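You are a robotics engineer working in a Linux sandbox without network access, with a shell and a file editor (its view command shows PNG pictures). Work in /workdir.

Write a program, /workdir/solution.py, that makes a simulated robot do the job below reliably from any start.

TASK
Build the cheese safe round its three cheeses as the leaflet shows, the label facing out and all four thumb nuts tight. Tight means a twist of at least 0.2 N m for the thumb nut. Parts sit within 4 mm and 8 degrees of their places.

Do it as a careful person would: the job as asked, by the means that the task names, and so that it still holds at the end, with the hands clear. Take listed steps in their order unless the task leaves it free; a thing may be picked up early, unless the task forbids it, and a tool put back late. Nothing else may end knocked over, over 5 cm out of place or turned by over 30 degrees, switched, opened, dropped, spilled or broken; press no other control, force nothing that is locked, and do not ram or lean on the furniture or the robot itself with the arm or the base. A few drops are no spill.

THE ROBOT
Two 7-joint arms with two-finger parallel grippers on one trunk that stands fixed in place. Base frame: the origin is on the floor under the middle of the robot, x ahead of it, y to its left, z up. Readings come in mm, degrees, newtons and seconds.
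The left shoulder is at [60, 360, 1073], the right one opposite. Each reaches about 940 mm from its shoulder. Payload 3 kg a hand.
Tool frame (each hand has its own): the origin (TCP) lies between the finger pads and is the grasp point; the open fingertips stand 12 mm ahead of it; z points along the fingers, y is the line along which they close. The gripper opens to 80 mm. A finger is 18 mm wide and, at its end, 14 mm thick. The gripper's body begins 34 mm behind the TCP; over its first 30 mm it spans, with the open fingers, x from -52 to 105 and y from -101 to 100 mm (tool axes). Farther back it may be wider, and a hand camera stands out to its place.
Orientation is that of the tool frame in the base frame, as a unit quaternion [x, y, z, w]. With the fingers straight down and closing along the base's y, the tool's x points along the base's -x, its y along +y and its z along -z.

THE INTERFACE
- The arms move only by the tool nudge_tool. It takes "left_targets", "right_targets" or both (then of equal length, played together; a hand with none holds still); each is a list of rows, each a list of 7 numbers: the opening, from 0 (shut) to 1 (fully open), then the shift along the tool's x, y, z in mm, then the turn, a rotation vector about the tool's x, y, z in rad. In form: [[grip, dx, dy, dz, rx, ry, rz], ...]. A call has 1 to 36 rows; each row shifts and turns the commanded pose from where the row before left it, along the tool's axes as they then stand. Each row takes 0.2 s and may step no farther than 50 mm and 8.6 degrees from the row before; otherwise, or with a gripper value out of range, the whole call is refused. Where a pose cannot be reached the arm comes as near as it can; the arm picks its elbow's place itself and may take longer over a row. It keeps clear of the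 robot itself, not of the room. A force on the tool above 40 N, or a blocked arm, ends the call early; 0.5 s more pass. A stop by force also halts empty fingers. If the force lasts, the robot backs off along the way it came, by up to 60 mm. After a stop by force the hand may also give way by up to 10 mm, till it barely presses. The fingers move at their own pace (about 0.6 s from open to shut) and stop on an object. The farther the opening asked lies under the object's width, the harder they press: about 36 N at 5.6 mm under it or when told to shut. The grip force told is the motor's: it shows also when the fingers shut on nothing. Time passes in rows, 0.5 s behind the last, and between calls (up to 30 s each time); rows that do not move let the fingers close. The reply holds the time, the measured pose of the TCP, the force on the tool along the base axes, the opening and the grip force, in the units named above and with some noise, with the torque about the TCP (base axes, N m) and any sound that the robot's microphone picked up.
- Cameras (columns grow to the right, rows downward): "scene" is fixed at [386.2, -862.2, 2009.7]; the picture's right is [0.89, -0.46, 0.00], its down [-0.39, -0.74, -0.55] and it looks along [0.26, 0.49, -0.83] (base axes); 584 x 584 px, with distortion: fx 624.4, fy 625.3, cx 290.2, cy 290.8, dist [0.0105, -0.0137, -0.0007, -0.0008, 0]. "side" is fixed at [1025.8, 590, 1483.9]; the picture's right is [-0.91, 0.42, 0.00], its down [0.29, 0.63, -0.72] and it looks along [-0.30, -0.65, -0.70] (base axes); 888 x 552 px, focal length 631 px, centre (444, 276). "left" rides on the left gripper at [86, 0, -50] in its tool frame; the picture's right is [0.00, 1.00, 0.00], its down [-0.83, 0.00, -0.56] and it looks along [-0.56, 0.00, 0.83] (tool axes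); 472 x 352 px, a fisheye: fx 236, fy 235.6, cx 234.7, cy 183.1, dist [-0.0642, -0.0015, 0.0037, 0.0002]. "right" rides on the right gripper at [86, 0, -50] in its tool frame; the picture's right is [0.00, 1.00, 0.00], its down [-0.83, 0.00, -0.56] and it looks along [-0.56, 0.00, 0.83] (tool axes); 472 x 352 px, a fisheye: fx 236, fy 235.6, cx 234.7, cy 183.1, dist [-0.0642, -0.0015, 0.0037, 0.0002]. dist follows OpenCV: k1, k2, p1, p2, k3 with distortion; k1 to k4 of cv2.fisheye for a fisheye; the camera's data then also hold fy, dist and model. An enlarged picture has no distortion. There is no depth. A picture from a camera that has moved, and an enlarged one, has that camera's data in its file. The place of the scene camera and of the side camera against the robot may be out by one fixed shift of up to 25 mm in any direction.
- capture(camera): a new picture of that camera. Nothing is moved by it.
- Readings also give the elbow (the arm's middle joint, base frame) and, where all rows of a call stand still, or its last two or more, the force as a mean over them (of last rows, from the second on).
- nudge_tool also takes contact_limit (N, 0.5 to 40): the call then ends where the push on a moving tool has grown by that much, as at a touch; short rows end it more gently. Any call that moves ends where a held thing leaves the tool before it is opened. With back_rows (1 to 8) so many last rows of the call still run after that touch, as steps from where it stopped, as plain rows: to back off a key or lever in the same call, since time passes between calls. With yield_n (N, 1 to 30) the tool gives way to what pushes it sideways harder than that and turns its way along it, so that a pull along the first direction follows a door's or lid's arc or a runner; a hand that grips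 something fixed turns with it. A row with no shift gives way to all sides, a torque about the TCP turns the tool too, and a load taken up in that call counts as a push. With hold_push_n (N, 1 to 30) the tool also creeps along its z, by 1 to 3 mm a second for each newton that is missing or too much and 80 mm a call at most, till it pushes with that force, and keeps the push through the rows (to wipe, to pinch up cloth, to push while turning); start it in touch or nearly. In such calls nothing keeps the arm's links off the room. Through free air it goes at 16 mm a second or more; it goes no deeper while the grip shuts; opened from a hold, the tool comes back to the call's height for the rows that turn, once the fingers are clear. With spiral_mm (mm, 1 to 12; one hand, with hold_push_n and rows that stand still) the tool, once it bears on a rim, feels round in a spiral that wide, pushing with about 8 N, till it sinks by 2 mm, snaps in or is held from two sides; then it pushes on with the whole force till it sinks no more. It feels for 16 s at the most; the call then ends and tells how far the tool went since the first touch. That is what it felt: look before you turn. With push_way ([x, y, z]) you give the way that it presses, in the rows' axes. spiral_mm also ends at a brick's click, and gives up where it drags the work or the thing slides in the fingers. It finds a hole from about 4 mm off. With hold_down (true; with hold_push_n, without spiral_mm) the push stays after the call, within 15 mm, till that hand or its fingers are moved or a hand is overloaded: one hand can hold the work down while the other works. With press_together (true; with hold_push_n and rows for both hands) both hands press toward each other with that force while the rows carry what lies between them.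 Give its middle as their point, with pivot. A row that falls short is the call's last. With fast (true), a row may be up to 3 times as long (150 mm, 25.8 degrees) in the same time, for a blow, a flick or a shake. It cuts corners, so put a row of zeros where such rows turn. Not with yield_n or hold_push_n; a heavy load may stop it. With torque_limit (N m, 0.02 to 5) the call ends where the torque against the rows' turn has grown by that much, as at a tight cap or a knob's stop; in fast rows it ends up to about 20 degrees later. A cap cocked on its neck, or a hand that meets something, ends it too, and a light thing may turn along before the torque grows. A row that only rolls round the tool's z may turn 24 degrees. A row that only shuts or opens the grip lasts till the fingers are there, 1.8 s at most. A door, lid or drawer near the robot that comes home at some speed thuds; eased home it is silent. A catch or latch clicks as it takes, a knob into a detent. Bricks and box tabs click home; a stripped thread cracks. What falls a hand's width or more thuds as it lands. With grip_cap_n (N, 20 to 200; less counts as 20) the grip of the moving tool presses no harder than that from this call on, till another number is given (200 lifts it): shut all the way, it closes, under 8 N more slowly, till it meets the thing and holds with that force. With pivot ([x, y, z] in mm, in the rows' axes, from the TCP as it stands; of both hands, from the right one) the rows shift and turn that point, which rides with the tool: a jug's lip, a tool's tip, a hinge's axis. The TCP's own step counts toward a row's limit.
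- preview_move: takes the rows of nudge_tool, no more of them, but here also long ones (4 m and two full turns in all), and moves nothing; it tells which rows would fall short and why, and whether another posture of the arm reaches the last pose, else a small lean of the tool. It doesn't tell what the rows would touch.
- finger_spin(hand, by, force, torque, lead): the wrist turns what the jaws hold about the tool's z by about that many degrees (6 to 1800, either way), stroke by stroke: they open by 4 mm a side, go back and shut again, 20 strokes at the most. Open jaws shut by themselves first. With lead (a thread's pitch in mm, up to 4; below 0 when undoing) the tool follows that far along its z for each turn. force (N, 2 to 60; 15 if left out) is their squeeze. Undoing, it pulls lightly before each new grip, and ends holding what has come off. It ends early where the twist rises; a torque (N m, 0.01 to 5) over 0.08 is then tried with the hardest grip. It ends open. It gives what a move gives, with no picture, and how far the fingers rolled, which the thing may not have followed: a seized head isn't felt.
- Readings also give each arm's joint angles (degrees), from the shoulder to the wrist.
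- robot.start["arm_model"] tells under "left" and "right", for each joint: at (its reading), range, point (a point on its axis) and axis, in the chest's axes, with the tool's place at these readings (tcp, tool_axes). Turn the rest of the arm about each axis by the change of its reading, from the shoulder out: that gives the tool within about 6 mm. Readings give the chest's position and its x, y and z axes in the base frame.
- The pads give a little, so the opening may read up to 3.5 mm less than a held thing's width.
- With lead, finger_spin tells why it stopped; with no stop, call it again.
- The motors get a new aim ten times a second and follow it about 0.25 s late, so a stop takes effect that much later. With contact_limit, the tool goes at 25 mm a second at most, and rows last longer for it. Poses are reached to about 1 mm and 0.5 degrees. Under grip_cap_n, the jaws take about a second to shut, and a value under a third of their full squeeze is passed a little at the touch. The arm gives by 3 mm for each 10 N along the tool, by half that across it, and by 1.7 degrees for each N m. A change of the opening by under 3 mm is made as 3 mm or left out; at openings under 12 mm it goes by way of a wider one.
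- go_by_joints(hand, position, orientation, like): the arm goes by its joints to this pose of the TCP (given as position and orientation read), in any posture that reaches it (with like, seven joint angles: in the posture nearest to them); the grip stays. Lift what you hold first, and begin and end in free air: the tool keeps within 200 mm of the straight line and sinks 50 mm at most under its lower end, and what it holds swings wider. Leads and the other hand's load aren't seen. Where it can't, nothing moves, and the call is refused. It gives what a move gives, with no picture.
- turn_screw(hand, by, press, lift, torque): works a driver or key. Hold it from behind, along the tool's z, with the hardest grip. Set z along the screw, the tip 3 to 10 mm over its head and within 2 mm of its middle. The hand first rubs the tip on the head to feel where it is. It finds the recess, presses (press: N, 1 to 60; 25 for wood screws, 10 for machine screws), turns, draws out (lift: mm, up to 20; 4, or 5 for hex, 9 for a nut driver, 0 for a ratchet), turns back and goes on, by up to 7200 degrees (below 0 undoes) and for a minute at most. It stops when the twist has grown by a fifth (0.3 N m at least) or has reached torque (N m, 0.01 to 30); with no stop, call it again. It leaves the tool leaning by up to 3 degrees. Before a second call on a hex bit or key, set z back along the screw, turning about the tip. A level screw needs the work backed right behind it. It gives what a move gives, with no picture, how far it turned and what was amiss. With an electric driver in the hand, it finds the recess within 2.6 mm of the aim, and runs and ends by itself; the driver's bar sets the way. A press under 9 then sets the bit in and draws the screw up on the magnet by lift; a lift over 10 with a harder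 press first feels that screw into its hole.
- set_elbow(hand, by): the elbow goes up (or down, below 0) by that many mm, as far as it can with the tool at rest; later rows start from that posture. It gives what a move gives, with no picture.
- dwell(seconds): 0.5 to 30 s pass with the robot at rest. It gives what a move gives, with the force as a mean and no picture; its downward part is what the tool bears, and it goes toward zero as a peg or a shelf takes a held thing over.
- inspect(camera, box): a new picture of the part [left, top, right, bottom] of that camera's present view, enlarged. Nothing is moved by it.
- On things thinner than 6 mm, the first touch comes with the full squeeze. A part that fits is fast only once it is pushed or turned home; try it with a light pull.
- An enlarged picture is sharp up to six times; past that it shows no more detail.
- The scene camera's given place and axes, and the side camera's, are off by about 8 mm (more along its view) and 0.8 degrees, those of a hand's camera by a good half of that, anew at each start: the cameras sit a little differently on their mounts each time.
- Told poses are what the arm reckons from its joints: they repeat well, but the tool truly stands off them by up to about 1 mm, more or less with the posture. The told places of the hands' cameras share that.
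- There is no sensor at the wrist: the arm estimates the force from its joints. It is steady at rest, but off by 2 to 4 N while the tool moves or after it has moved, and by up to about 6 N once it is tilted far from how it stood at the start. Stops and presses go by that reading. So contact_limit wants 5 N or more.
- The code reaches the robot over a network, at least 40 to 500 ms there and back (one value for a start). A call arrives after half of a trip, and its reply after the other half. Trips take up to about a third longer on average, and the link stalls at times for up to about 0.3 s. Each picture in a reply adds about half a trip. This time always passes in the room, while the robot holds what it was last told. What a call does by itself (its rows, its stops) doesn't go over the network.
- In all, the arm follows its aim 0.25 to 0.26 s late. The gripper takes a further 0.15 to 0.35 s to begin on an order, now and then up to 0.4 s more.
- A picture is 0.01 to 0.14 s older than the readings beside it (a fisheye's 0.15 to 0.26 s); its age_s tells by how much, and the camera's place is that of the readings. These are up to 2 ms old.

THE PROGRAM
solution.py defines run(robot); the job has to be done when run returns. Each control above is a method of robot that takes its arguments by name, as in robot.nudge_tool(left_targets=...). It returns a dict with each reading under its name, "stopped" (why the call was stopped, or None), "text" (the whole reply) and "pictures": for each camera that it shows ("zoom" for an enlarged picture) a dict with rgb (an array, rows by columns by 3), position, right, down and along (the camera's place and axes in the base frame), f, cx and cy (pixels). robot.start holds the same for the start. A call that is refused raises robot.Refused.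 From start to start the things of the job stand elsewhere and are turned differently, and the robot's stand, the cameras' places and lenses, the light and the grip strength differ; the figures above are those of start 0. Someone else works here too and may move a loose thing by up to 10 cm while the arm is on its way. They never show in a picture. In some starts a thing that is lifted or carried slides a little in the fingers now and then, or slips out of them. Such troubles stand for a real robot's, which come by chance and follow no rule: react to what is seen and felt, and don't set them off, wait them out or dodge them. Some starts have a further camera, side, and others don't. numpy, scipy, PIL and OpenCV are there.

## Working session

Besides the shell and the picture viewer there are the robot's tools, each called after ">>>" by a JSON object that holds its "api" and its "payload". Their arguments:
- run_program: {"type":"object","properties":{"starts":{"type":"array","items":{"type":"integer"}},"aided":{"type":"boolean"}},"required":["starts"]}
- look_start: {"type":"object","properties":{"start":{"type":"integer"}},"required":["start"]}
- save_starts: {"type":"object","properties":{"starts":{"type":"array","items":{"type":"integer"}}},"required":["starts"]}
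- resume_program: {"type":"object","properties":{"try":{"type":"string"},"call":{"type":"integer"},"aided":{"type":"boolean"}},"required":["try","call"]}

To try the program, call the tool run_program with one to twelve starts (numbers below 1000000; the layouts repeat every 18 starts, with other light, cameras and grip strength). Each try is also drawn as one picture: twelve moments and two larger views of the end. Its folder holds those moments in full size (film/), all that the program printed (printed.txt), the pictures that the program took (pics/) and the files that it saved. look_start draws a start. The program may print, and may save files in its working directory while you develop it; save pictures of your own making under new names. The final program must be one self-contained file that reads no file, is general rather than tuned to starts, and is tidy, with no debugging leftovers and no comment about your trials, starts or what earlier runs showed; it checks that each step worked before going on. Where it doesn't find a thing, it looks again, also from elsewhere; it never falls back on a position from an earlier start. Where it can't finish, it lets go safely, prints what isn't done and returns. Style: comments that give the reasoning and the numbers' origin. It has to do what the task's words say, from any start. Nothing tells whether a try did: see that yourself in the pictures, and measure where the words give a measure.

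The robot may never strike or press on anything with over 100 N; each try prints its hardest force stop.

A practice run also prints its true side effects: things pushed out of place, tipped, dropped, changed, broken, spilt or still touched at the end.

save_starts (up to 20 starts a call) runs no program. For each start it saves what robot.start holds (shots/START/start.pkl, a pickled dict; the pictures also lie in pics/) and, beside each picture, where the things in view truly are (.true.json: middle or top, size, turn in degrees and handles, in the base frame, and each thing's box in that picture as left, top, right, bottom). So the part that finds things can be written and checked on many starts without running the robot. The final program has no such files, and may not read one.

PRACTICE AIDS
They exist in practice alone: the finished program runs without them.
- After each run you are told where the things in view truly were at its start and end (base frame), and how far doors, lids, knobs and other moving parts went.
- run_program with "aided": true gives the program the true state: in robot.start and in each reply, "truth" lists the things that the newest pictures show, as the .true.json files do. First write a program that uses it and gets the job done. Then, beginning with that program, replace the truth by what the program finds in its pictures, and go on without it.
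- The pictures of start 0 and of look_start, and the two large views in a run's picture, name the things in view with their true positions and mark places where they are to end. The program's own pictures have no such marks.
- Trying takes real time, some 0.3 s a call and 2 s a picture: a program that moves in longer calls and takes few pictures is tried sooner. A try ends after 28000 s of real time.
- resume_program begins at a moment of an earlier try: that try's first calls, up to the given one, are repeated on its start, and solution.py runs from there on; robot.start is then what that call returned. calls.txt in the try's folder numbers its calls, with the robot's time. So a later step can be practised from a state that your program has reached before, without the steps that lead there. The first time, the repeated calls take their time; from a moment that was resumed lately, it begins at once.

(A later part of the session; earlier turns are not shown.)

```bash
cd /workdir/dev; cat fake.py; cat fakeall.sh fsum.sh; cat x5.py; cat mkx.sh; cat wrapdev.py; cat build.py; cat /tmp/tm.py
```

```text
#!/usr/bin/env python3
"""Kinematic smoke test of solution.py (dev build): blank pictures, fits pretend to succeed."""
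import sys,os,pickle,copy,json,glob,time
import numpy as np
from scipy.spatial.transform import Rotation as R
S=int(sys.argv[1]); os.makedirs('/tmp/fake_start%d'%S,exist_ok=True); os.chdir('/tmp/fake_start%d'%S); S%=18
G={'__name__':'sol'}; 
import types; M=types.ModuleType('sol'); sys.modules['sol']=M; G=M.__dict__
exec(compile(open('/workdir/solution.py').read(),'solution.py','exec'),G)
exec(open('/workdir/dev/devtools.py').read(),G)
globals().update({k:v for k,v in G.items() if k not in('print','__name__')})
exec(open('/workdir/dev/ik.py').read())
class Fake:
    class Refused(Exception): pass
    def __init__(s):
        s.start=pickle.load(open(f'/workdir/shots/{S}/start.pkl','rb')); s.t=0
        s.P={h:frame(s.start[h+'_position'],R.from_quat(s.start[h+'_orientation']).as_matrix()) for h in('left','right')}
        s.mount={h:inverse(s.P[h])@told_pose(s.start['pictures'][h]) for h in s.P}
        s.w={h:80. for h in s.P}; s.g={h:0 for h in s.P}; s.n=0; s.pics=0
        s.ik={h:IK(s.start['arm_model'][h]) for h in s.P}; s.q={h:s.ik[h].solve(np.radians(s.start[h+'_joint angles']),s.P[h])[0] for h in s.P}
    def rep(s,**k):
        r=dict(clock=s.t,stopped=None,text='',pictures={},truth=[dict(name=n,centre=[740,-100,750],yaw=s.n*40,foot_top_z=[740,760]) for n in ('thumb nut','grooved post','goat cheese','ashed cheese','washed cheese','short gauze panel','labelled gauze panel')])
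        for h,P in s.P.items():
            r.update({h+'_position':list(P[:3,3]),h+'_orientation':list(R.from_matrix(P[:3,:3]).as_quat()),h+'_gripper_width':s.w[h],h+'_grip_force':s.g[h],h+'_contact_force':[0,0,0],h+'_moment':[0,0,.01*s.g[h]],h+'_joint angles':list(np.degrees(s.q[h]))})
        r.update(k); return r
    def nudge_tool(s,left_targets=None,right_targets=None,**o):
        for h,rows in(('left',left_targets),('right',right_targets)):
            if not rows: continue
            assert 1<=len(rows)<=36
            for r in rows:
                assert 0<=r[0]<=1 and np.linalg.norm(r[1:4])<=50 and np.degrees(np.linalg.norm(r[4:]))<=(24 if not any(r[1:6]) else 8.6),r
                s.P[h]=s.P[h]@from_step(np.array(r[1:]))
                if any(r[1:]):
                    s.q[h],e=s.ik[h].solve(s.q[h],s.P[h]); q=np.degrees(s.q[h]); JS.append((h,*q))
                    if (e>2e-3 or q[5]<6) and s.n!=WARN[0]: WARN[0]=s.n; print('  !! joints',h,'miss' if e>2e-3 else 'wrist',q.round().astype(int).tolist(),getattr(B[0],h).stance(s.P[h]).round().astype(int).tolist(),getattr(getattr(B[0],h).held,'kind',''))
                if watch(h,s.P[h],r,o): s.w[h]=0; s.g[h]=0; return s.rep(stopped='the held thing left the tool')
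            w=80*rows[-1][0]; s.w[h]=w; s.g[h]=0
            if WIDTH[h] is not None:
                if w<WIDTH[h]: s.w[h]=WIDTH[h]; s.g[h]=30
                elif 'nut' not in str(getattr(B[0],h).grip and getattr(B[0],h).grip.width==25 and 'nut'): WIDTH[h]=None
            a=getattr(B[0],h)
            if a.spare_reach(s.P[h][:3,3],s.P[h][:3,2])<0: print('  !! out of reach',h,a.stance(s.P[h]))
        s.t+=.2*len(left_targets or right_targets)+.8; s.n+=1
        return s.rep()
    def pic(s,h):
        p=dict(s.start['pictures'][h]); E=s.P[h]@s.mount[h]
        p.update(position=E[:3,3],right=E[:3,0],down=E[:3,1],along=E[:3,2]); s.t+=.5; s.pics+=1
        return p
    def capture(s,camera): return s.rep(pictures={camera:s.pic(camera)})
    def inspect(s,camera,box): return s.rep(pictures={'zoom':s.pic(camera)})
    def go_by_joints(s,hand,position,orientation,like): s.P[hand]=frame(position,R.from_quat(orientation).as_matrix()); s.q[hand]=s.ik[hand].solve(np.radians(like),s.P[hand],it=99)[0]; return s.rep()
    def preview_move(s,left_targets=None,right_targets=None):
        h='left' if left_targets else 'right'; P,q=s.P[h],s.q[h]; rows=left_targets or right_targets; assert 1<=len(rows)<=36
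        for r in rows:
            for k in range(3):
                q,e=s.ik[h].solve(q,P@from_step(np.array(r[1:])*(k+1)/3))
            P=P@from_step(np.array(r[1:]))
            if e>2e-3: print('  !! preview short',h); return {h+' hand would fall short':'x','pictures':{}}
        return {'pictures':{}}
    def dwell(s,seconds): s.t+=seconds; return s.rep()
    def finger_spin(s,hand,by,**k):
        s.P[hand]=s.P[hand]@shift(z=k.get('lead',0)*by/360); s.t+=30; return s.rep(**{'fingers rolled':100})
JS=[]; WARN=[0]; STAT={}; RNG=np.random.default_rng(int(sys.argv[1])); A=dict(a.split('=') for a in sys.argv if '=' in a); FELL=set()
def fake_search(s,part):
    others=[p for p in s.in_room() if p is not part]; k=part.kind
    if part in FELL:
        FELL.discard(part)
        for i in range(500):
            shape=TOPPLED.get(k,SHAPES[k]); att=turn('x',RNG.choice([90,-90]) if k in TOPPLED else RNG.choice([180,90]) if k=='nut' else 103 if k=='ashed cheese' else RNG.choice([180,90]) if 'cheese' in k else 0)
            yaw=yaw_of(part.pose)+RNG.normal()*25 if k in PANELS else RNG.uniform(0,360)
            g=Part(k,placed(*(part.middle[:2]+RNG.normal(size=2)*(40+i)),TABLE,yaw)@shape.resting(att),shape=shape)
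            if g.middle[0]>590 and clearance(shift(0,0,3000),0,s.cloud([part]))>0 and nearest_box(apply(inverse(g.pose),s.cloud([part])),np.array([[g.shape.low,g.shape.high]]),9)>3: break
        part.pose,part.shape=g.pose,shape
    elif k in('roof','base','rack'): part.pose=placed(*part.place[:2],ground_at(part.middle,others),yaw_of(part.pose))
    elif k not in PANELS:
        t=tilt_of(part.pose); up=part.pose[:3,2]
        if t<(11 if k=='post' else 45): part.shape=SHAPES[k]; att=np.eye(4)
        else: att=turn('z',np.degrees(np.arctan2(up[1],up[0])))@turn('y',90 if t<112 or k=='post' else 180)
        part.pose=shift(*part.middle[:2],ground_at(part.middle,others))@part.shape.resting(att)
    else: part.pose=shift(z=TABLE+3-part.middle[2])@part.pose
    print('\n  search',k,part.middle.round(),'yaw %.0f tilt %.0f'%(yaw_of(part.pose),tilt_of(part.pose)),'t',round(s.robot._r.t))
Bench.search=fake_search
def watch(h,P,r,o):
    b=B[0]; a=getattr(b,h)
    if not b.parts or np.linalg.norm(r[1:4])<6 or o: return
    if a.held and a.held.kind.split()[-1] in A.get('drop','').split(',') and WIDTH[h] and RNG.random()<float(A.get('p',.02)):
        WIDTH[h]=None; FELL.add(a.held); return True
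    if a.held:
        low=apply(P@a.held.pose,a.held.shape.hull)[:,2].min()-TABLE; t=STAT.setdefault(a.held.kind.split()[-1],np.zeros(3)); t+=np.linalg.norm(r[1:4])*np.array([1,low>40,low>100])
    if 'clear' in sys.argv and not(a.squeeze>2 and not a.held):
        c=clearance(P,a.width,b.cloud(),a.held); t=table_clearance(P,a.width,a.held)
        if min(c,t)<2.5: print('  !! close',h,a.held and a.held.kind,round(c,1),round(t,1),a.stance(P).round(),min(b.in_room(),key=lambda p:clearance(P,a.width,apply(p.pose,p.shape.skin),a.held)).kind)
    if a.spare_reach(P[:3,3],P[:3,2])<2 or abs(a.twist(P))>152: print('  !! reach/twist',h,a.stance(P).round(),a.twist(P))
if 'like' in A: G['ELBOW_LEFT']=eval(A['like'])
WIDTH={'left':None,'right':None}; B=[None]
_c0=Bench.close_on
def close_on(s,arm,part,grip): WIDTH[arm.name]=grip.width; return _c0(s,arm,part,grip)
Bench.close_on=close_on
f0=G['fit']
def fit_(views,freedoms,*a,**k):
    b={p:p.pose for p in freedoms}
    if 'real' in sys.argv: f0(views,freedoms,*a,**k)
    for p in b: p.pose=b[p]
    return {p:1. for p in b}
EndFace.measured_pose=lambda s:s.pose; EndFace.moved_since=lambda s,e:0; G['label_side']=lambda v,p:-1
G['fit']=fit_; G['fit_held']=lambda *a:1.
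def survey(s):
    B[0]=s; s.parts=[p for p in truth_parts(S) if p.kind in SHAPES]
    for p in s.parts:
        if p.kind in('base','roof','rack') : p.pose=nearest_turn(p.pose,-90,180)
        if 'cheese' in p.kind: goat=p; p.pose=placed(*p.place,-90)
    nuts=s.all_of('nut')
    while len(s.all_of('nut'))<4:
        q=np.r_[RNG.uniform((630,-20),(730,80)),TABLE]
        if np.linalg.norm((s.cloud()-q)[:,:2],axis=1).min()>RNG.uniform(25,50): s.parts.append(Part('nut',shift(*q)))
    ch=s.all_of(*CHEESES); d=ch[0].place-ch[1].place
    s.parts.append(Part('slate',placed(*np.mean([c.place[:2] for c in ch],0),TABLE,np.degrees(np.arctan2(d[1],d[0])))))
    s.parts+=[Part('stand',p.pose@shift(z=-8)) for p in s.all_of(*PANELS)]
    for k in A.get('move','').split(','):
        for p in s.all_of(k)[:2]:
            P0=p.pose
            for i in range(300):
                a=RNG.normal()*.6; p.pose=shift(*(100-i/4)*np.array([np.cos(a),np.sin(a)]))@P0
                if apply(p.pose,p.shape.hull)[:,0].max()<1000 and nearest_box(apply(inverse(p.pose),s.cloud([p])),np.array([[p.shape.low,p.shape.high]]),39)>20: break
            else: p.pose=P0
            print('  search moved',k,p.place.round())
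    for a in s.arms: a.camera.table_tone=np.array([0,0,5.])
Builder.survey=survey
r=Fake(); t=time.time(); G['run'](r); print('\nsim',r.t,'moves',r.n,'pics',r.pics,'cpu',time.time()-t)
for h in('left','right'):
    J_=np.array([j[1:] for j in JS if j[0]==h]); print('RANGE',h,J_.min(0).round().astype(int).tolist(),J_.max(0).round().astype(int).tolist())
print({k:v.round().tolist() for k,v in STAT.items()})
print(''.join(l.split('PRINT')[0][-700:] for l in open('log.txt').read().split('EXC')[1:]))
#!/bin/bash
# fakeall.sh offset args...
o=$1; shift; cd /workdir/dev
for s in 0 1 2 3 4 5 6 7 8; do python3 fake.py $((s+o)) "$@" > /tmp/f$s.txt 2>&1; done & for s in 9 10 11 12 13 14 15 16 17; do python3 fake.py $((s+o)) "$@" > /tmp/f$s.txt 2>&1; done; wait
for s in $(seq 0 17); do echo "== $s" $(grep -oE "FAILED.{0,90}|sim [0-9]*|cpu [0-9]*" /tmp/f$s.txt | head -3) "|" $(grep -E "^  search" /tmp/f$s.txt | sed -E 's/  search //; s/panel//; s/ t [0-9]+//; s/\. / /g; s/ +/ /g' | head -${1:-5} | tr '\n' ';'); grep -oE "!! .*|Starting.*" /tmp/f$s.txt | grep -v "None.*base\|left the tool\|right roof 25" | sed 's/Starting the step again//' | cut -c1-100| head -${2:-3}; done

# ---- dev: drop injection
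import re as _re
_S=int((_re.findall(r'start(\d+)$',_os.getcwd())or[-1])[0]); _RNG=np.random.default_rng(_S)
_CH=['goat cheese','ashed cheese','washed cheese']; _PA=['long panel','short panel','labelled panel']; _NU=[f'nut {i}' for i in (1,2,3,4)]
PLANS={'post':(['post'],_PA+['roof']+_NU),'panel':(['panel'],_CH+['roof']+_NU),'nut':(['nut','roof','rack'],_CH+_PA),'cheese':(['cheese','rack'],[f'post {i}' for i in (1,2,3,4)]+_PA+['roof']+_NU)}
exec(INJECT_SRC)
SKIPS={s:PLANS[k][1] for s,k in INJECT.items()}
_DROP=PLANS[INJECT[_S]][0] if _S in INJECT else []; _DONE=set()
_play1=Rig.play
def _inject(s,rows,**o):
    for arm,own in rows.items():
        p=arm.held
        if p and not o and p.kind.split()[-1] in _DROP and id(p) not in _DONE and len(own)>=9 and not isinstance(arm.grip,Makeshift) and (arm.name=='right' or _RNG.random()<(.4 if 'panel' in p.kind else .15)):
            _DONE.add(id(p)); i=int(len(own)*_RNG.uniform(.35,.95))-2; w=min(arm.width+16,80)/80
            cut={a:[list(r) for r in q[:i+3]] for a,q in rows.items()}
            for r in cut[arm][i:]: r[0]=w
            _REC.note('INJECT',p.kind,arm.name,i,len(own))
            _play1(s,cut); _play1(s,{arm:arm.still(1)})
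            return 'the held thing left the tool (injected)'
    return _play1(s,rows,**o)
Rig.play=_inject
if INJECT.get(_S)=='nut':
    _sn0=Builder.set_nut
    def _sn(s,rod):
        arm=s.right; nut=next((n for n in s.loose('nut') if s.is_on_rod(n,rod)),None)
        if nut is None or not (arm.held or s.take(arm,nut,nut_grips())): nut=s.start_nut(rod)
        s.leave(arm); s.stroke(nut,22.); s.let_go(arm); nut.seat=inverse(s.base.pose)@nut.pose
    Builder.set_nut=_sn
#!/bin/bash
# mkx.sh "{32:'post',...}"
cd /workdir/dev; (echo "INJECT_SRC='''INJECT=$1'''"; cat x5.py) > x5g.py; python3 build.py extra=x5g.py
import os as _os
np.set_printoptions(suppress=True,precision=2,linewidth=200)
_REC=None
def _e(a,b): return to_step(inverse(a)@b)*[1,1,1,57.3,57.3,57.3]
def _p(P): return np.r_[P[:3,3],yaw_of(P),tilt_of(P)]
def _overlay(view,parts,others):
    im=view.rgb.clip(0,255).astype('u1').copy()
    for t in traces_of([view],parts,others,0.6):
        good=t.weight*(np.abs(t.linearise()[0])<np.maximum(.5*t.scale,.7))>.3
        for q,g in zip(t.pixels,good): cv2.circle(im,(int(q[0]*16),int(q[1]*16)),9,(0,255,255) if g else (255,0,255),-1,cv2.LINE_AA,4)
    return im
_fit0=fit
def fit(views,freedoms,others=(),*a,**k):
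    before={p:p.pose for p in freedoms}
    r=_fit0(views,freedoms,others,*a,**k)
    if _REC and not _QUIET and 'widths' not in k and not (len(views)==1 and a==() and k.get('reach')==0):
        for p in freedoms: _REC.note('  fit',p.kind,p.hand or '','sup %.2f'%r[p],'d',_e(before[p],p.pose),'at',to_step(inverse(before[p]@inverse(before[p]))@p.pose@turn('x',180))*[1,1,1,57.3,57.3,57.3] if p.hand else _p(p.pose))
        if views and _REC.n>_SURVEYED[0]:
            ims=[cv2.resize(_overlay(v,list(freedoms),list(dict.fromkeys([*others,*freedoms]))),(472,472)) for v in views]
            _os.makedirs('ov',exist_ok=True); cv2.imwrite(f'ov/{_REC.n:04d}_{list(freedoms)[0].kind.split()[0]}.jpg',np.hstack(ims)[...,::-1],[1,88])
    return r
_SURVEYED=[0]; _QUIET=[]
_mo0=make_out
def make_out(guess,views,others):
    _QUIET.append(1)
    try: part,sup=_mo0(guess,views,others)
    finally: _QUIET.pop()
    close=views[0].lens.get('model')!='fisheye' if views else False
    if _REC:
        _REC.note('  make_out','close' if close else 'wide',part.kind,'sup %.2f'%sup,'middle',part.middle,'yaw %.0f tilt %.0f'%(yaw_of(part.pose),tilt_of(part.pose)),'up',part.pose[2,:3])
        if close:
            ims=[cv2.resize(_overlay(v,[part],others),(472,472)) for v in views]
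            _os.makedirs('ov',exist_ok=True); cv2.imwrite(f'ov/{_REC.n:04d}_found_{part.kind.split()[0]}.jpg',np.hstack(ims)[...,::-1],[1,88])
    return part,sup
_held0=fit_held
def fit_held(view,part,sigma,others):
    p0=part.pose; r=_held0(view,part,sigma,others)
    if _REC:
        _REC.note('  hold',part.kind,'sup %.2f'%r,'d(tool)',_e(np.eye(4),part.pose@inverse(p0)),'at',_e(np.eye(4),part.pose@turn('x',180)))
        _os.makedirs('ov',exist_ok=True); cv2.imwrite(f'ov/{_REC.n:04d}_hold_{part.kind.split()[0]}.jpg',cv2.resize(_overlay(view,[part],others),(472,472))[...,::-1],[1,88])
    return r
_mp0,_ms0,_ls0=EndFace.measured_pose,EndFace.moved_since,label_side
_ei0=EndFace.__init__
def _ei(s,view,panel): _ei0(s,view,panel); s.dev=view,panel
def _mp(s):
    r=_mp0(s); view,panel=s.dev
    _REC.note('  endface foot',s.foot(),None if r is None else _e(np.eye(4),r@inverse(s.pose)),'at',None if r is None else _e(np.eye(4),r@inverse(panel.pose@inverse(s.pose)@inverse(rail_grip(panel,np.sign(r[0,0])).pose))))
    return r
def _ms(s,e):
    r=_ms0(s,e); _REC.note('  moved %.2f'%r); return r
EndFace.__init__,EndFace.measured_pose,EndFace.moved_since=_ei,_mp,_ms
def label_side(view,panel):
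    r=_ls0(view,panel); pose=view.seen_pose(panel); side=np.sign(inverse(pose)[1,3])
    red=lambda xs: view.colours(to_pixels(view.lens,apply(pose,[(x,3*side,RAIL+z) for x in xs for z in(4,7,10)]))[None])[0,:,0].mean()
    _REC.note('  label',r,'seen side',side,'ratio %.2f'%(red(range(-24,25,3))/red((-46,-42,-38,38,42,46)))); return r
_play0=Rig.play
def _play(s,rows,**o):
    r=_play0(s,rows,**o)
    _REC.note('play',*[f'{a.name[0]}{len(q)} {a.stance(a.pose)} w{a.width} g{s.robot.last.get(a.name+"_grip_force")} F{a.force} M{np.array(s.robot.last[a.name+"_moment"])}' for a,q in rows.items()],o or '',s.robot.last.get('heard') or '')
    return r
Rig.play=_play
class _Pk(_pickle.Pickler):
    def persistent_id(s,o):
        if isinstance(o,Recorder): return 'robot'
        if isinstance(o,Shape):
            for k,v in SHAPES.items():
                if v is o: return 'shape:'+k
            for k,v in TOPPLED.items():
                if v is o: return 'topld:'+k
        if isinstance(o,type) and globals().get(o.__name__) is o: return 'class:'+o.__name__
class _Up(_pickle.Unpickler):
    def persistent_load(s,i):
        return _REC if i=='robot' else SHAPES[i[6:]] if i[:6]=='shape:' else TOPPLED[i[6:]] if i[:6]=='topld:' else globals()[i[6:]]
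def run(robot):
    global _REC
    robot=_REC=Recorder(robot); first=0
    if RESUME:
        import io,base64
        first,n0,blob=RESUME; b=_Up(io.BytesIO(base64.b64decode(blob))).load(); robot.n=n0
        if 'left_position' in robot.start:
            for a in b.arms: a.read(robot.start)
    else: b=Builder(robot)
    steps=b.steps(); import re
    S=int((re.findall(r'start(\d+)$',_os.getcwd())or[-1])[0]); skip=globals().get('SKIPS',{}).get(S,SKIP if not ONLY or S in ONLY else [])
    try:
        for i,(name,step) in enumerate(steps):
            if i<first or name in skip: continue
            if i>=STOP: break
            with open(f'ck{i:02d}.pkl','wb') as f: _Pk(f).dump(b); _pickle.dump(robot.n,f)
            robot.note('=====',i,name); t=robot.clock
            _SURVEYED[0]=10**9 if i==0 else 0
            b.carry_out(step)
            print(i,name,'%.0f'%(robot.clock-t),end='; ')
        with open(f'ck{i if i>=STOP else i+1:02d}.pkl','wb') as f: _Pk(f).dump(b); _pickle.dump(robot.n,f)
        if EXTRA: EXTRA(b,S)
        if STOP>50: b.stand_down(); print('DONE %.0f'%robot.clock)
    except Exception as e:
        robot.note('EXC',_traceback.format_exc()); print('\nFAILED',name,repr(e))
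        b.stand_down()
_print0=print
def print(*a,**k):
    _print0(*a,**k)
    if _REC and 'end' not in k and 'file' not in k: _REC.note('PRINT',*a)
#!/usr/bin/env python3
"""build.py [final] [stop=N] [resume=RUN:step] [skip=a,b] [extra=file]"""
import sys,pickle,base64,pickletools,io
D='/workdir/dev/'; A=dict((a.split('=',1)+[''])[:2] for a in sys.argv[1:])
src=''.join(open(D+f+'.py').read() for f in 'geo shapes vision finder arms routes bench builder'.split())
if 'final' not in A:
    res='None'
    if 'resume' in A:
        run,i=A['resume'].split(':'); raw=open(f'/workdir/runs/{run}/ck{int(i):02d}.pkl','rb').read()
        f=io.BytesIO(raw)
        for op,_,_ in pickletools.genops(f): pass
        n=pickle.load(f); res=repr((int(i),n,base64.b64encode(raw).decode())); print('resume at call',n)
    src+=open(D+'rec.py').read()+open(D+'wrapdev.py').read()
    src+=f"RESUME={res}\nSTOP={A.get('stop',99)}\nSKIP={A.get('skip','').split(',')}\nONLY=[{A.get('only','')}]\nEXTRA=None\n"
    if 'extra' in A: src+=open(D+A['extra']).read()
open('/workdir/solution.py','w').write(src); compile(src,'solution.py','exec')
exec(open('/workdir/dev/load.py').read())
b=_Up(open('/tmp/fake_start18/ck02.pkl','rb')).load() if 0 else None
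class U(_Up):
    def find_class(s,m,n): return globals()[n] if m=='sol' else super().find_class(m,n)
for S in (24,35):
    b=U(open(f'/tmp/fake_start{S}/ck02.pkl','rb')).load(); part=b.base; print(P_(part.pose))
    for grips,arm in product(pressing_grips(part),b.arms):
        for g in grips:
            tool=part.pose@g.pose
            if arm.reaches(tool,8) and handy(arm,part,[g]): print(arm.name,apply(g.pose,(0,0,18)).round(),arm.stance(tool).round(),'spare %.0f bend %.0f own %.0f'%(arm.spare_reach(tool[:3,3],tool[:3,2]),arm.bend(tool[:3,3],tool[:3,2]),clearance(g.pose,80,part.shape.skin)),b.rate_grips(arm,part,[g])[0])
```

```bash
cd /workdir/dev; cat shapes.py
```

```text
# ----------------------------------------------------------------------------
# The parts. Sizes are measured from enlarged pictures; each part's origin is
# the middle of its underside.
# ----------------------------------------------------------------------------

TABLE = 740.0                       # height of the table top
TABLE_AREA = ((550, -750), (990, 550))   # its usable part; the leaflet stands behind
TABLE_BLOCK = np.array([[(545, -755, 0), (1250, 555, TABLE)]])   # what the hands keep out of
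FLOOR, DECK, ROD_TOP = 14.0, 20.0, 166.0  # base: recess and sockets, top face, rod tips
RODS = [(95, 70), (-95, 70), (95, -70), (-95, -70)]
POST_HEIGHT, PANEL_HEIGHT, SLAT_TOP = 130.0, 123.0, 10.8
GROOVE = 7.0                        # from a post's middle to the floor of a groove
RAIL = 109.0                        # a panel's top rail begins at this height
EAVES = FLOOR + POST_HEIGHT         # the roof lies on the posts
ROOF = 10.0                         # its thickness
SLATE_TOP, STAND_FLOOR = 8.0, 8.0   # what the cheeses and the panels stand on at first


def outline(points, z):
    return [((*a, z), (*b, z)) for a, b in zip(points, points[1:] + points[:1])]


def rectangle(half_x, half_y, z, at=(0, 0)):
    return outline([(at[0] + sx * half_x, at[1] + sy * half_y)
                    for sx, sy in ((-1, -1), (1, -1), (1, 1), (-1, 1))], z)


def circle(radius, z, at=(0, 0)):
    angles = np.arange(16) * np.pi / 8
    return outline([(at[0] + radius * np.cos(a), at[1] + radius * np.sin(a)) for a in angles], z)


def block(half_x, half_y, low, high, at=(0, 0)):
    return (at[0] - half_x, at[1] - half_y, low), (at[0] + half_x, at[1] + half_y, high)


def uprights(points, low, high):
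    return [((*p, low), (*p, high)) for p in points]


def block_edges(half_x, half_y, low, high, at=(0, 0)):
    foot = rectangle(half_x, half_y, low, at)
    return foot + rectangle(half_x, half_y, high, at) + uprights([a[:2] for a, _ in foot], low, high)


def along_edges(edges, spacing):
    """Points on the edges, with the edges' directions there."""
    points, directions = [np.zeros((0, 3))], [np.zeros((0, 3))]
    for a, b in np.array(edges, float):
        length = np.linalg.norm(b - a)
        count = max(1, round(length / spacing))
        points.append(a + np.outer((np.arange(count) + 0.5) / count, b - a))
        directions.append(np.tile((b - a) / length, (count, 1)))
    return np.vstack(points), np.vstack(directions)


def lattice(low, high, spacing):
    ticks = [np.linspace(a, b, int(np.ceil((b - a) / spacing)) + 1) for a, b in zip(low, high)]
    return np.stack(np.meshgrid(*ticks, indexing="ij"), -1).reshape(-1, len(ticks))


def skin_of(boxes, rounds=(), spacing=7.0):
    """Points on the faces of boxes and turned bodies; they stand for them in clearance checks."""
    points = []
    for low, high in boxes:
        inner = lattice(low, high, spacing)
        points.append(inner[(np.isclose(inner, low) | np.isclose(inner, high)).any(1)])
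    for x, y, profile in rounds:
        line = np.array([(0, profile[0][1]), *profile, (0, profile[-1][1])])
        for a, b in zip(line, line[1:]):
            points += [[(x + r * np.cos(angle), y + r * np.sin(angle), z) for angle in np.arange(0, 6.28, 6.28 / int(r + 2))]
                       for r, z in np.linspace(a, b, int(np.linalg.norm(b - a) / spacing) + 2)[1:]]
    return np.vstack(points)


class Shape:
    """Boxes hide things and are in the way, edges are what a picture shows.
    Rounds are turned bodies (x, y, [(radius, z), ...]), seen by their outline.
    `face_edges` lie on a thin part's faces and run together when it is seen edge-on.
    `top` is the height of the face seen from above, `bore` the radius kept
    clear of its dark middle, `period` the turn after which it looks the same."""

    def __init__(self, boxes=(), edges=(), rounds=(), face_edges=(), spacing=5.0,
                 top=None, colour=None, bore=0.0, period=180):
        self.boxes = np.array(boxes, float).reshape(-1, 2, 3)
        self.points, self.directions = along_edges(edges, spacing)
        self.on_faces = along_edges(face_edges, spacing)
        self.spacing, self.top, self.colour, self.bore, self.period = spacing, top, colour, bore, period
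        angles = np.arange(40) * np.pi / 20
        self.rounds = [np.array([(x + r * np.cos(a), y + r * np.sin(a), z)
                                 for r, z in profile for a in angles]) for x, y, profile in rounds]
        around = [(body.min(0), body.max(0)) for body in self.rounds]
        self.bulk = np.array(list(self.boxes) + around)
        self.low, self.high = self.bulk[:, 0].min(0), self.bulk[:, 1].max(0)
        self.skin = skin_of(self.boxes, rounds)
        # Points 3 mm inside: two thin parts in one plane would hardly reach into each other's skin.
        cores = [(np.minimum(low + 3, high - 3), high - 3) for low, high in self.boxes]
        self.core = np.vstack([skin_of([box]) for box in cores] + [self.bulk.mean(1)])
        self.hull = np.vstack([corners(*box) for box in self.boxes] + self.rounds)
        self.middle = UP * self.high[2] / 2
        self.is_round = not len(self.boxes)

    def resting(self, attitude):
        """Turned like this, with its middle over the origin and its lowest point on the plane."""
        x, y, _ = apply(attitude, self.middle)
        return shift(-x, -y, -apply(attitude, self.hull)[:, 2].min()) @ attitude

    def seen_from(self, eye):
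        """Edge points and directions for an eye at this place of the shape's frame."""
        points, directions = [self.points], [self.directions]
        if abs(eye[1]) > 25:
            points.append(self.on_faces[0])
            directions.append(self.on_faces[1])
        for body in self.rounds:
            rays = body - eye
            ahead = rays.mean(0) / np.linalg.norm(rays.mean(0))
            across = np.linalg.svd(ahead[None])[2][1:]
            flat = rays @ across.T / np.maximum(rays @ ahead, 1.0)[:, None]
            rim = body[cv2.convexHull((1000 * flat).astype(np.float32), returnPoints=False)[:, 0]]
            more = along_edges(list(zip(rim, np.roll(rim, -1, 0))), self.spacing)
            points.append(more[0])
            directions.append(more[1])
        return np.vstack(points), np.vstack(directions)


class RodEnd(Shape):
    """Only the two flanks count: the rings of a rod's tip and of its hole are too easily mixed up."""

    def seen_from(self, eye):
        points, directions = super().seen_from(eye)
        flanks = np.abs(directions[:, 2]) > 0.9
        return points[flanks], directions[flanks]


class FlatPanel(Shape):
    """A panel that lies shows only its upper face clearly: its outline, and that of the gauze."""

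    def __init__(self, standing):
        half = standing.high[0]
        rings = [[(-x, 0, z), (x, 0, z), (x, 0, PANEL_HEIGHT - z), (-x, 0, PANEL_HEIGHT - z)]
                 for x, z in ((half, 0), (half - 19.3, 15))]
        super().__init__(standing.boxes, [(ring[i - 1], ring[i]) for ring in rings for i in range(4)],
                         spacing=4.0, colour=standing.colour)

    def seen_from(self, eye):
        return self.points + (0, 3 * np.sign(eye[1]), 0), self.directions


def base_shape():
    """A board's foot is lost in its shadow, so only the top's edges count."""
    edges = rectangle(118, 93, DECK) + rectangle(87.25, 46.35, DECK)
    for rod in RODS:
        edges += rectangle(13.9, 13.9, DECK, rod)
    rods = [(*rod, [(2.7, FLOOR), (2.8, ROD_TOP - 1), (2, ROD_TOP)]) for rod in RODS]
    return Shape([block(118, 93, 0, DECK)], edges, rods, top=DECK, colour="wood")


def rack_shape():
    boxes = [block(78, 45, 5, SLAT_TOP)]
    edges = [((-76, y, SLAT_TOP), (76, y, SLAT_TOP))
             for slat in range(6) for y in (15.4 * slat - 45, 15.4 * slat - 32)]
    for end in (-82, 82):
        boxes.append(block(4, 45, 0, 28, (end, 0)))
        edges += block_edges(3.85, 44.85, 0, 27.7, (end, 0))    # the bars' edges are eased
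    return Shape(boxes, edges, top=SLAT_TOP, colour="pale wood")


def post_section(half=13, groove=4):
    """The grooves, 8 wide and 6 deep, lie in the +x and +y faces."""
    return [(-half, -half), (half, -half), (half, -groove), (GROOVE, -groove), (GROOVE, groove), (half, groove),
            (half, half), (groove, half), (groove, GROOVE), (-groove, GROOVE), (-groove, half), (-half, half)]


def post_top_shape():
    """Only the top face, with its eased edges: among the walls the rest of a post misleads more than it tells."""
    return Shape([block(13, 13, -1, 0)], outline(post_section(12.85, 4.1), 0) + circle(4.1, 0), spacing=1.2)


def post_shape():
    section = post_section()
    edges = outline(section, POST_HEIGHT) + circle(4.05, POST_HEIGHT) + outline(section, 0)
    edges += uprights([p for p in section if 13 in np.abs(p)], 0, POST_HEIGHT)
    pieces = [(-13, -13, 7, 7), (7, -13, 13, -4), (-13, 7, -4, 13), (4, 4, 13, 13)]
    boxes = [((a, b, 0), (c, d, POST_HEIGHT)) for a, b, c, d in pieces]
    return Shape(boxes, edges, spacing=2.5, top=POST_HEIGHT, colour="wood", bore=6.0, period=360)


def panel_shape(half, colour):
    """A frame 6 thick with rails of 14 and stiles of 20; the gauze hides nothing."""
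    boxes = [block(half, 3, 0, 14), block(half, 3, RAIL, PANEL_HEIGHT),
             block(10, 3, 14, RAIL, (10 - half, 0)), block(10, 3, 14, RAIL, (half - 10, 0))]
    # Seen edge-on, only the corners and the top rail's joint tell how high it is: more points there.
    marks = [((x, y - 0.25, z), (x, y + 0.25, z))
             for x in (-half, half) for z in (0, RAIL, PANEL_HEIGHT) for y in np.linspace(-1.8, 1.8, 7)]
    edges = block_edges(half, 3.2, 0, PANEL_HEIGHT)     # the bright wood bleeds over its edges by 0.2 mm
    return Shape(boxes, edges + marks, face_edges=block_edges(half - 20, 3, 14, RAIL),
                 spacing=4.0, top=PANEL_HEIGHT, colour=colour)


def roof_shape():
    edges = rectangle(118, 93, ROOF)
    for rod in RODS:
        edges += circle(4.0, ROOF, rod)
    return Shape([block(118, 93, 0, ROOF), block(45, 8, ROOF, 34)], edges, top=ROOF, colour="wood")


def turned_shape(profile, top, colour):
    return Shape(rounds=[(0, 0, profile)], spacing=2.0, top=top, colour=colour, period=1)


SHAPES = {
    "base": base_shape(),
    "rack": rack_shape(),
    "post": post_shape(),
    "post top": post_top_shape(),
    "roof": roof_shape(),
    "long panel": panel_shape(87, "cream"),
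    "short panel": panel_shape(62, "cream"),
    "labelled panel": panel_shape(87, "blue"),
    "nut": turned_shape([(11.7, 0), (12.3, 0.6), (12.3, 12.8), (10.4, 15.2), (6, 17.3), (1, 18)], 13.0, "brass"),
    "goat cheese": turned_shape([(18.5, 0), (21.3, 3), (22.4, 10), (22.4, 18), (21, 27), (18, 30.5)], 20.0, "white"),
    "washed cheese": turned_shape([(19, 0), (21.3, 3), (22, 10), (22, 24), (21, 33), (18, 36)], 22.0, "orange"),
    "ashed cheese": turned_shape([(20, 0), (22, 3), (21.5, 8), (13.5, 44), (10, 47.5)], 22.0, "grey"),
    "slate": Shape([block(115, 35, 0, SLATE_TOP)], rectangle(115, 35, SLATE_TOP), top=SLATE_TOP, colour="dark"),
    "stand": Shape([block(53, 34, 0, 32)]),     # the piece of the stand under one panel
    "rod end": RodEnd(rounds=[(0, 0, [(2.95, -9), (2.95, -2)])], spacing=0.5),
}
PANELS = ("labelled panel", "long panel", "short panel")
# How the tall parts look once they have toppled. A post's grooves may lie on any side, so they are left out.
TOPPLED = {kind: FlatPanel(SHAPES[kind]) for kind in PANELS}
TOPPLED["post"] = Shape([block(13, 13, 0, POST_HEIGHT)], block_edges(13, 13, 0, POST_HEIGHT), spacing=2.5, colour="wood")


class Part:
    """A thing with its pose: in the base frame, or in the tool frame of the hand that holds it."""

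    def __init__(self, kind, pose, hand=None, shape=None):
        self.kind, self.pose, self.hand = kind, pose, hand
        self.shape = shape or SHAPES[kind]
        self.home = None        # where it last stood on the table, once it has been taken
        self.seat = None        # its pose on the base, once it is built in

    @property
    def place(self):
        return self.pose[:3, 3]

    @property
    def middle(self):
        return apply(self.pose, self.shape.middle)

    @property
    def has_fallen(self):
        return tilt_of(self.pose) > 45

    def footprint(self):
        """A level frame on the table under its middle, and its half lengths in that frame."""
        level = placed(*self.middle[:2], TABLE, yaw_of(self.pose))
        return level, np.abs(apply(inverse(level) @ self.pose, self.shape.hull)).max(0)[:2]


def hand_boxes(opening):
    """The gripper in its tool frame: body, flange, the wrist on whichever side it may be, a box
    on the body's back, the camera on its stalk; last, three boxes for each finger."""
    boxes = [block(24, 102, -48, -34), block(35, 104, -160, -48), block(46, 46, -170, -95), block(110, 110, -290, -170),
             ((-52, -17, -100), (-24, 17, -40)), ((24, -6, -105), (85, 6, -56)), ((74, -13, -80), (110, 13, -39))]
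    for side in (-1, 1):
        boxes.append(block(9, 7, -6, 12, (0, side * (opening / 2 + 7))))
        boxes.append(block(10.5, 10, -20, -6, (0, side * (opening / 2 + 11))))
        boxes.append(block(10.5, 13, -34, -20, (0, side * (opening / 2 + 14))))
    return np.array(boxes, float)


@cache
def hand_skin(opening):
    return skin_of(hand_boxes(opening), spacing=10.0)
```

```bash
cd /workdir/dev; python3 build.py; bash fakeall.sh 36 clear drop=nut,post,cheese p=0.012; bash fsum.sh 12 2 | cut -c1-700
```

```text
== 0 FAILED ashed cheese Failure('no ashed cheese can be taken where it is') sim 102 cpu 2 | ashed cheese [ 713 -293 758.] yaw 151 tilt 103;
== 1 sim 1103 cpu 15 | post [710 128 753.] yaw -142 tilt 90;post [720 60 805.] yaw 0 tilt 0;nut [ 745 -170 752.] yaw 53 tilt 90;nut [ 750 -160 749.] yaw 0 tilt 0;
!! close left post 0.7 25.0 [743.  85. 809. 128.  15.   0.] labelled panel
== 2 sim 1170 cpu 18 | washed cheese [ 823 -421 762.] yaw -102 tilt 90;washed cheese [ 769 -264 762.] yaw -78 tilt 90;washed cheese [ 750 -220 762.] yaw -60 tilt 90;washed cheese [ 740 -210 758.] yaw 0 tilt 0;post [691 159 753.] yaw -117 tilt 90;post [745 -81 753.] yaw 34 tilt 90;post [ 750 -120 805.] yaw 0 tilt 0;
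!! preview short right
!! preview short right
== 3 FAILED ashed cheese Failure('no ashed cheese can be taken where it is') sim 173 cpu 7 | goat cheese [ 706 -226 762.] yaw -85 tilt 90;goat cheese [ 750 -160 762.] yaw -90 tilt 90;goat cheese [ 800 -170 755.] yaw 0 tilt 0;ashed cheese [ 771 -225 758.] yaw 104 tilt 103;
!! close right None -11.1 20.3 [ 785. -145.  781.  300.   56.    0.] post
!! close right None -24.0 25.0 [ 772. -122.  799.  300.   56.    0.] post
== 4 FAILED nut 4 Failure('no nut can be taken where it is') sim 1253 cpu 60 | post [ 765 -288 753.] yaw 38 tilt 90;post [ 800 -240 805.] yaw 0 tilt 0;post [ 848 -488 753.] yaw 94 tilt 90;post [ 835 -246 753.] yaw -137 tilt 90;post [ 800 -240 805.] yaw 0 tilt 0;nut [735 -53 752.] yaw -131 tilt 90;nut [670 100 749.] yaw 0 tilt 0;nut [ 750 -197 749.] yaw 109 tilt 180;nut [ 780 -220 752.] yaw -60 tilt 90;nut [ 780 -210 749.] yaw 0 tilt 0;nut [ 797 -350 749.] yaw -69 tilt 180;nut [ 719 -156 749.] yaw -74 tilt 180;
!! preview short right
!! preview short right
== 5 sim 1161 cpu 24 | post [ 765 -166 753.] yaw -175 tilt 90;post [ 770 -230 805.] yaw 0 tilt 0;nut [ 690 -269 749.] yaw 144 tilt 180;nut [ 750 -230 752.] yaw -60 tilt 90;nut [ 750 -230 749.] yaw 0 tilt 0;
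!! joints right wrist [8, 39, 4, 107, -13, 2, 9] [770, -191, 865, 194, -32, 0] post
!! preview short right
== 6 sim 1089 cpu 12 | nut [650 167 752.] yaw -82 tilt 90;nut [660 100 749.] yaw 0 tilt 0;
== 7 FAILED goat cheese Failure('no goat cheese can be taken where it is') sim 111 cpu 3 | goat cheese [ 709 -247 762.] yaw -1 tilt 90;goat cheese [ 760 -230 755.] yaw 0 tilt 0;goat cheese [ 878 -405 762.] yaw -9 tilt 90;
== 8 sim 1186 cpu 17 | post [ 715 -148 753.] yaw 164 tilt 90;post [ 760 -200 805.] yaw 0 tilt 0;post [671 171 753.] yaw -135 tilt 90;post [730 -40 753.] yaw -120 tilt 90;post [ 752 -150 753.] yaw 61 tilt 90;post [ 800 -180 805.] yaw 0 tilt 0;nut [ 712 -195 752.] yaw -6 tilt 90;nut [ 760 -190 749.] yaw 0 tilt 0;
!! joints right wrist [44, 43, -32, 108, -3, 5, 43] [760, -195, 865, 165, -35, 0] post
== 9 FAILED post 4 Failure('the post can be neither taken nor slid where it is') sim 397 cpu 11 | post [613 178 753.] yaw 106 tilt 90;post [ 770 -200 805.] yaw 0 tilt 0;post [ 789 -253 753.] yaw -156 tilt 90;post [ 800 -260 805.] yaw 0 tilt 0;post [ 796 -421 753.] yaw -5 tilt 90;
!! joints right wrist [56, 47, -18, 108, 6, 5, 25] [610, 63, 784, 196, -25, 0] post
!! preview short right
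== 10 FAILED goat cheese Failure('no goat cheese can be taken where it is') sim 128 cpu 5 | goat cheese [ 719 -262 762.] yaw 127 tilt 90;goat cheese [ 780 -230 755.] yaw 0 tilt 0;goat cheese [ 590 -297 755.] yaw -1 tilt 180;
!! preview short right
!! joints right miss [16, 78, -4, 22, -10, 112, -25] [740, -240, 859, 217, 35, 0] 
== 11 sim 1311 cpu 25 | post [ 736 -210 753.] yaw 66 tilt 90;post [ 624 -136 813.] yaw 0 tilt 0;post [ 707 -229 753.] yaw 166 tilt 90;post [ 750 -220 805.] yaw 0 tilt 0;post [ 775 -218 753.] yaw -100 tilt 90;post [ 800 -230 805.] yaw 0 tilt 0;post [ 859 -229 753.] yaw 48 tilt 90;post [ 800 -230 805.] yaw 0 tilt 0;nut [679 -4 749.] yaw -93 tilt 180;nut [ 760 -100 752.] yaw -60 tilt 90;nut [ 760 -100 749.] yaw 0 tilt 0;nut [ 710 -283 752.] yaw -91 tilt 90;
!! preview short left
!! preview short left
== 12 FAILED ashed cheese Failure('no ashed cheese can be taken where it is') sim 122 cpu 3 | ashed cheese [ 800 -423 758.] yaw 33 tilt 103;
== 13 FAILED post 4 Failure('the post can be neither taken nor slid where it is') sim 332 cpu 8 | post [ 828 -520 753.] yaw -67 tilt 90;
== 14 FAILED ashed cheese Failure('no ashed cheese can be taken where it is') sim 101 cpu 2 | ashed cheese [ 795 -439 758.] yaw -17 tilt 103;
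== 15 sim 1280 cpu 21 | post [ 836 -379 753.] yaw -20 tilt 90;post [ 879 -346 753.] yaw 16 tilt 90;post [ 744 -265 753.] yaw 83 tilt 90;post [ 767 -244 753.] yaw 20 tilt 90;post [ 780 -220 805.] yaw 0 tilt 0;post [681 122 753.] yaw -105 tilt 90;post [780 -60 805.] yaw 0 tilt 0;post [ 741 -223 753.] yaw 83 tilt 90;post [670 100 805.] yaw 0 tilt 0;post [ 819 -246 753.] yaw 106 tilt 90;post [ 800 -220 805.] yaw 0 tilt 0;post [ 737 -224 753.] yaw 131 tilt 90;
!! preview short left
!! joints left wrist [34, 33, -11, 117, -4, 3, 18] [686, 94, 866, 167, -29, 0] post
== 16 sim 1132 cpu 15 | washed cheese [ 690 -227 762.] yaw 100 tilt 90;washed cheese [ 750 -220 758.] yaw 0 tilt 0;post [ 803 -185 753.] yaw -23 tilt 90;post [ 709 -164 753.] yaw -9 tilt 90;post [ 750 -220 805.] yaw 0 tilt 0;
!! close right None -10.0 18.7 [ 750. -191.  778.  270.   55.   -0.] post
!! close right None -21.2 25.0 [ 750. -165.  797.  270.   55.    0.] post
== 17 FAILED post 3 Failure('no post came to hand') sim 736 cpu 30 | washed cheese [ 729 -290 758.] yaw -35 tilt 180;washed cheese [ 770 -250 762.] yaw -60 tilt 90;washed cheese [ 770 -250 758.] yaw 0 tilt 0;washed cheese [ 710 -256 758.] yaw 178 tilt 180;washed cheese [ 750 -272 762.] yaw 130 tilt 90;washed cheese [ 770 -250 758.] yaw 0 tilt 0;washed cheese [ 726 -223 758.] yaw 20 tilt 180;washed cheese [ 800 -240 762.] yaw -60 tilt 90;washed cheese [ 800 -240 758.] yaw 0 tilt 0;post [ 757 -134 753.] yaw -168 tilt 90;post [ 874 -248 753.] yaw -174 tilt 90;post [794 -94 753.] yaw 163 tilt 90;
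!! preview short right
!! joints right miss [26, 84, -16, 21, -26, 111, -53] [743, -239, 843, 250, 55, 0] 
```

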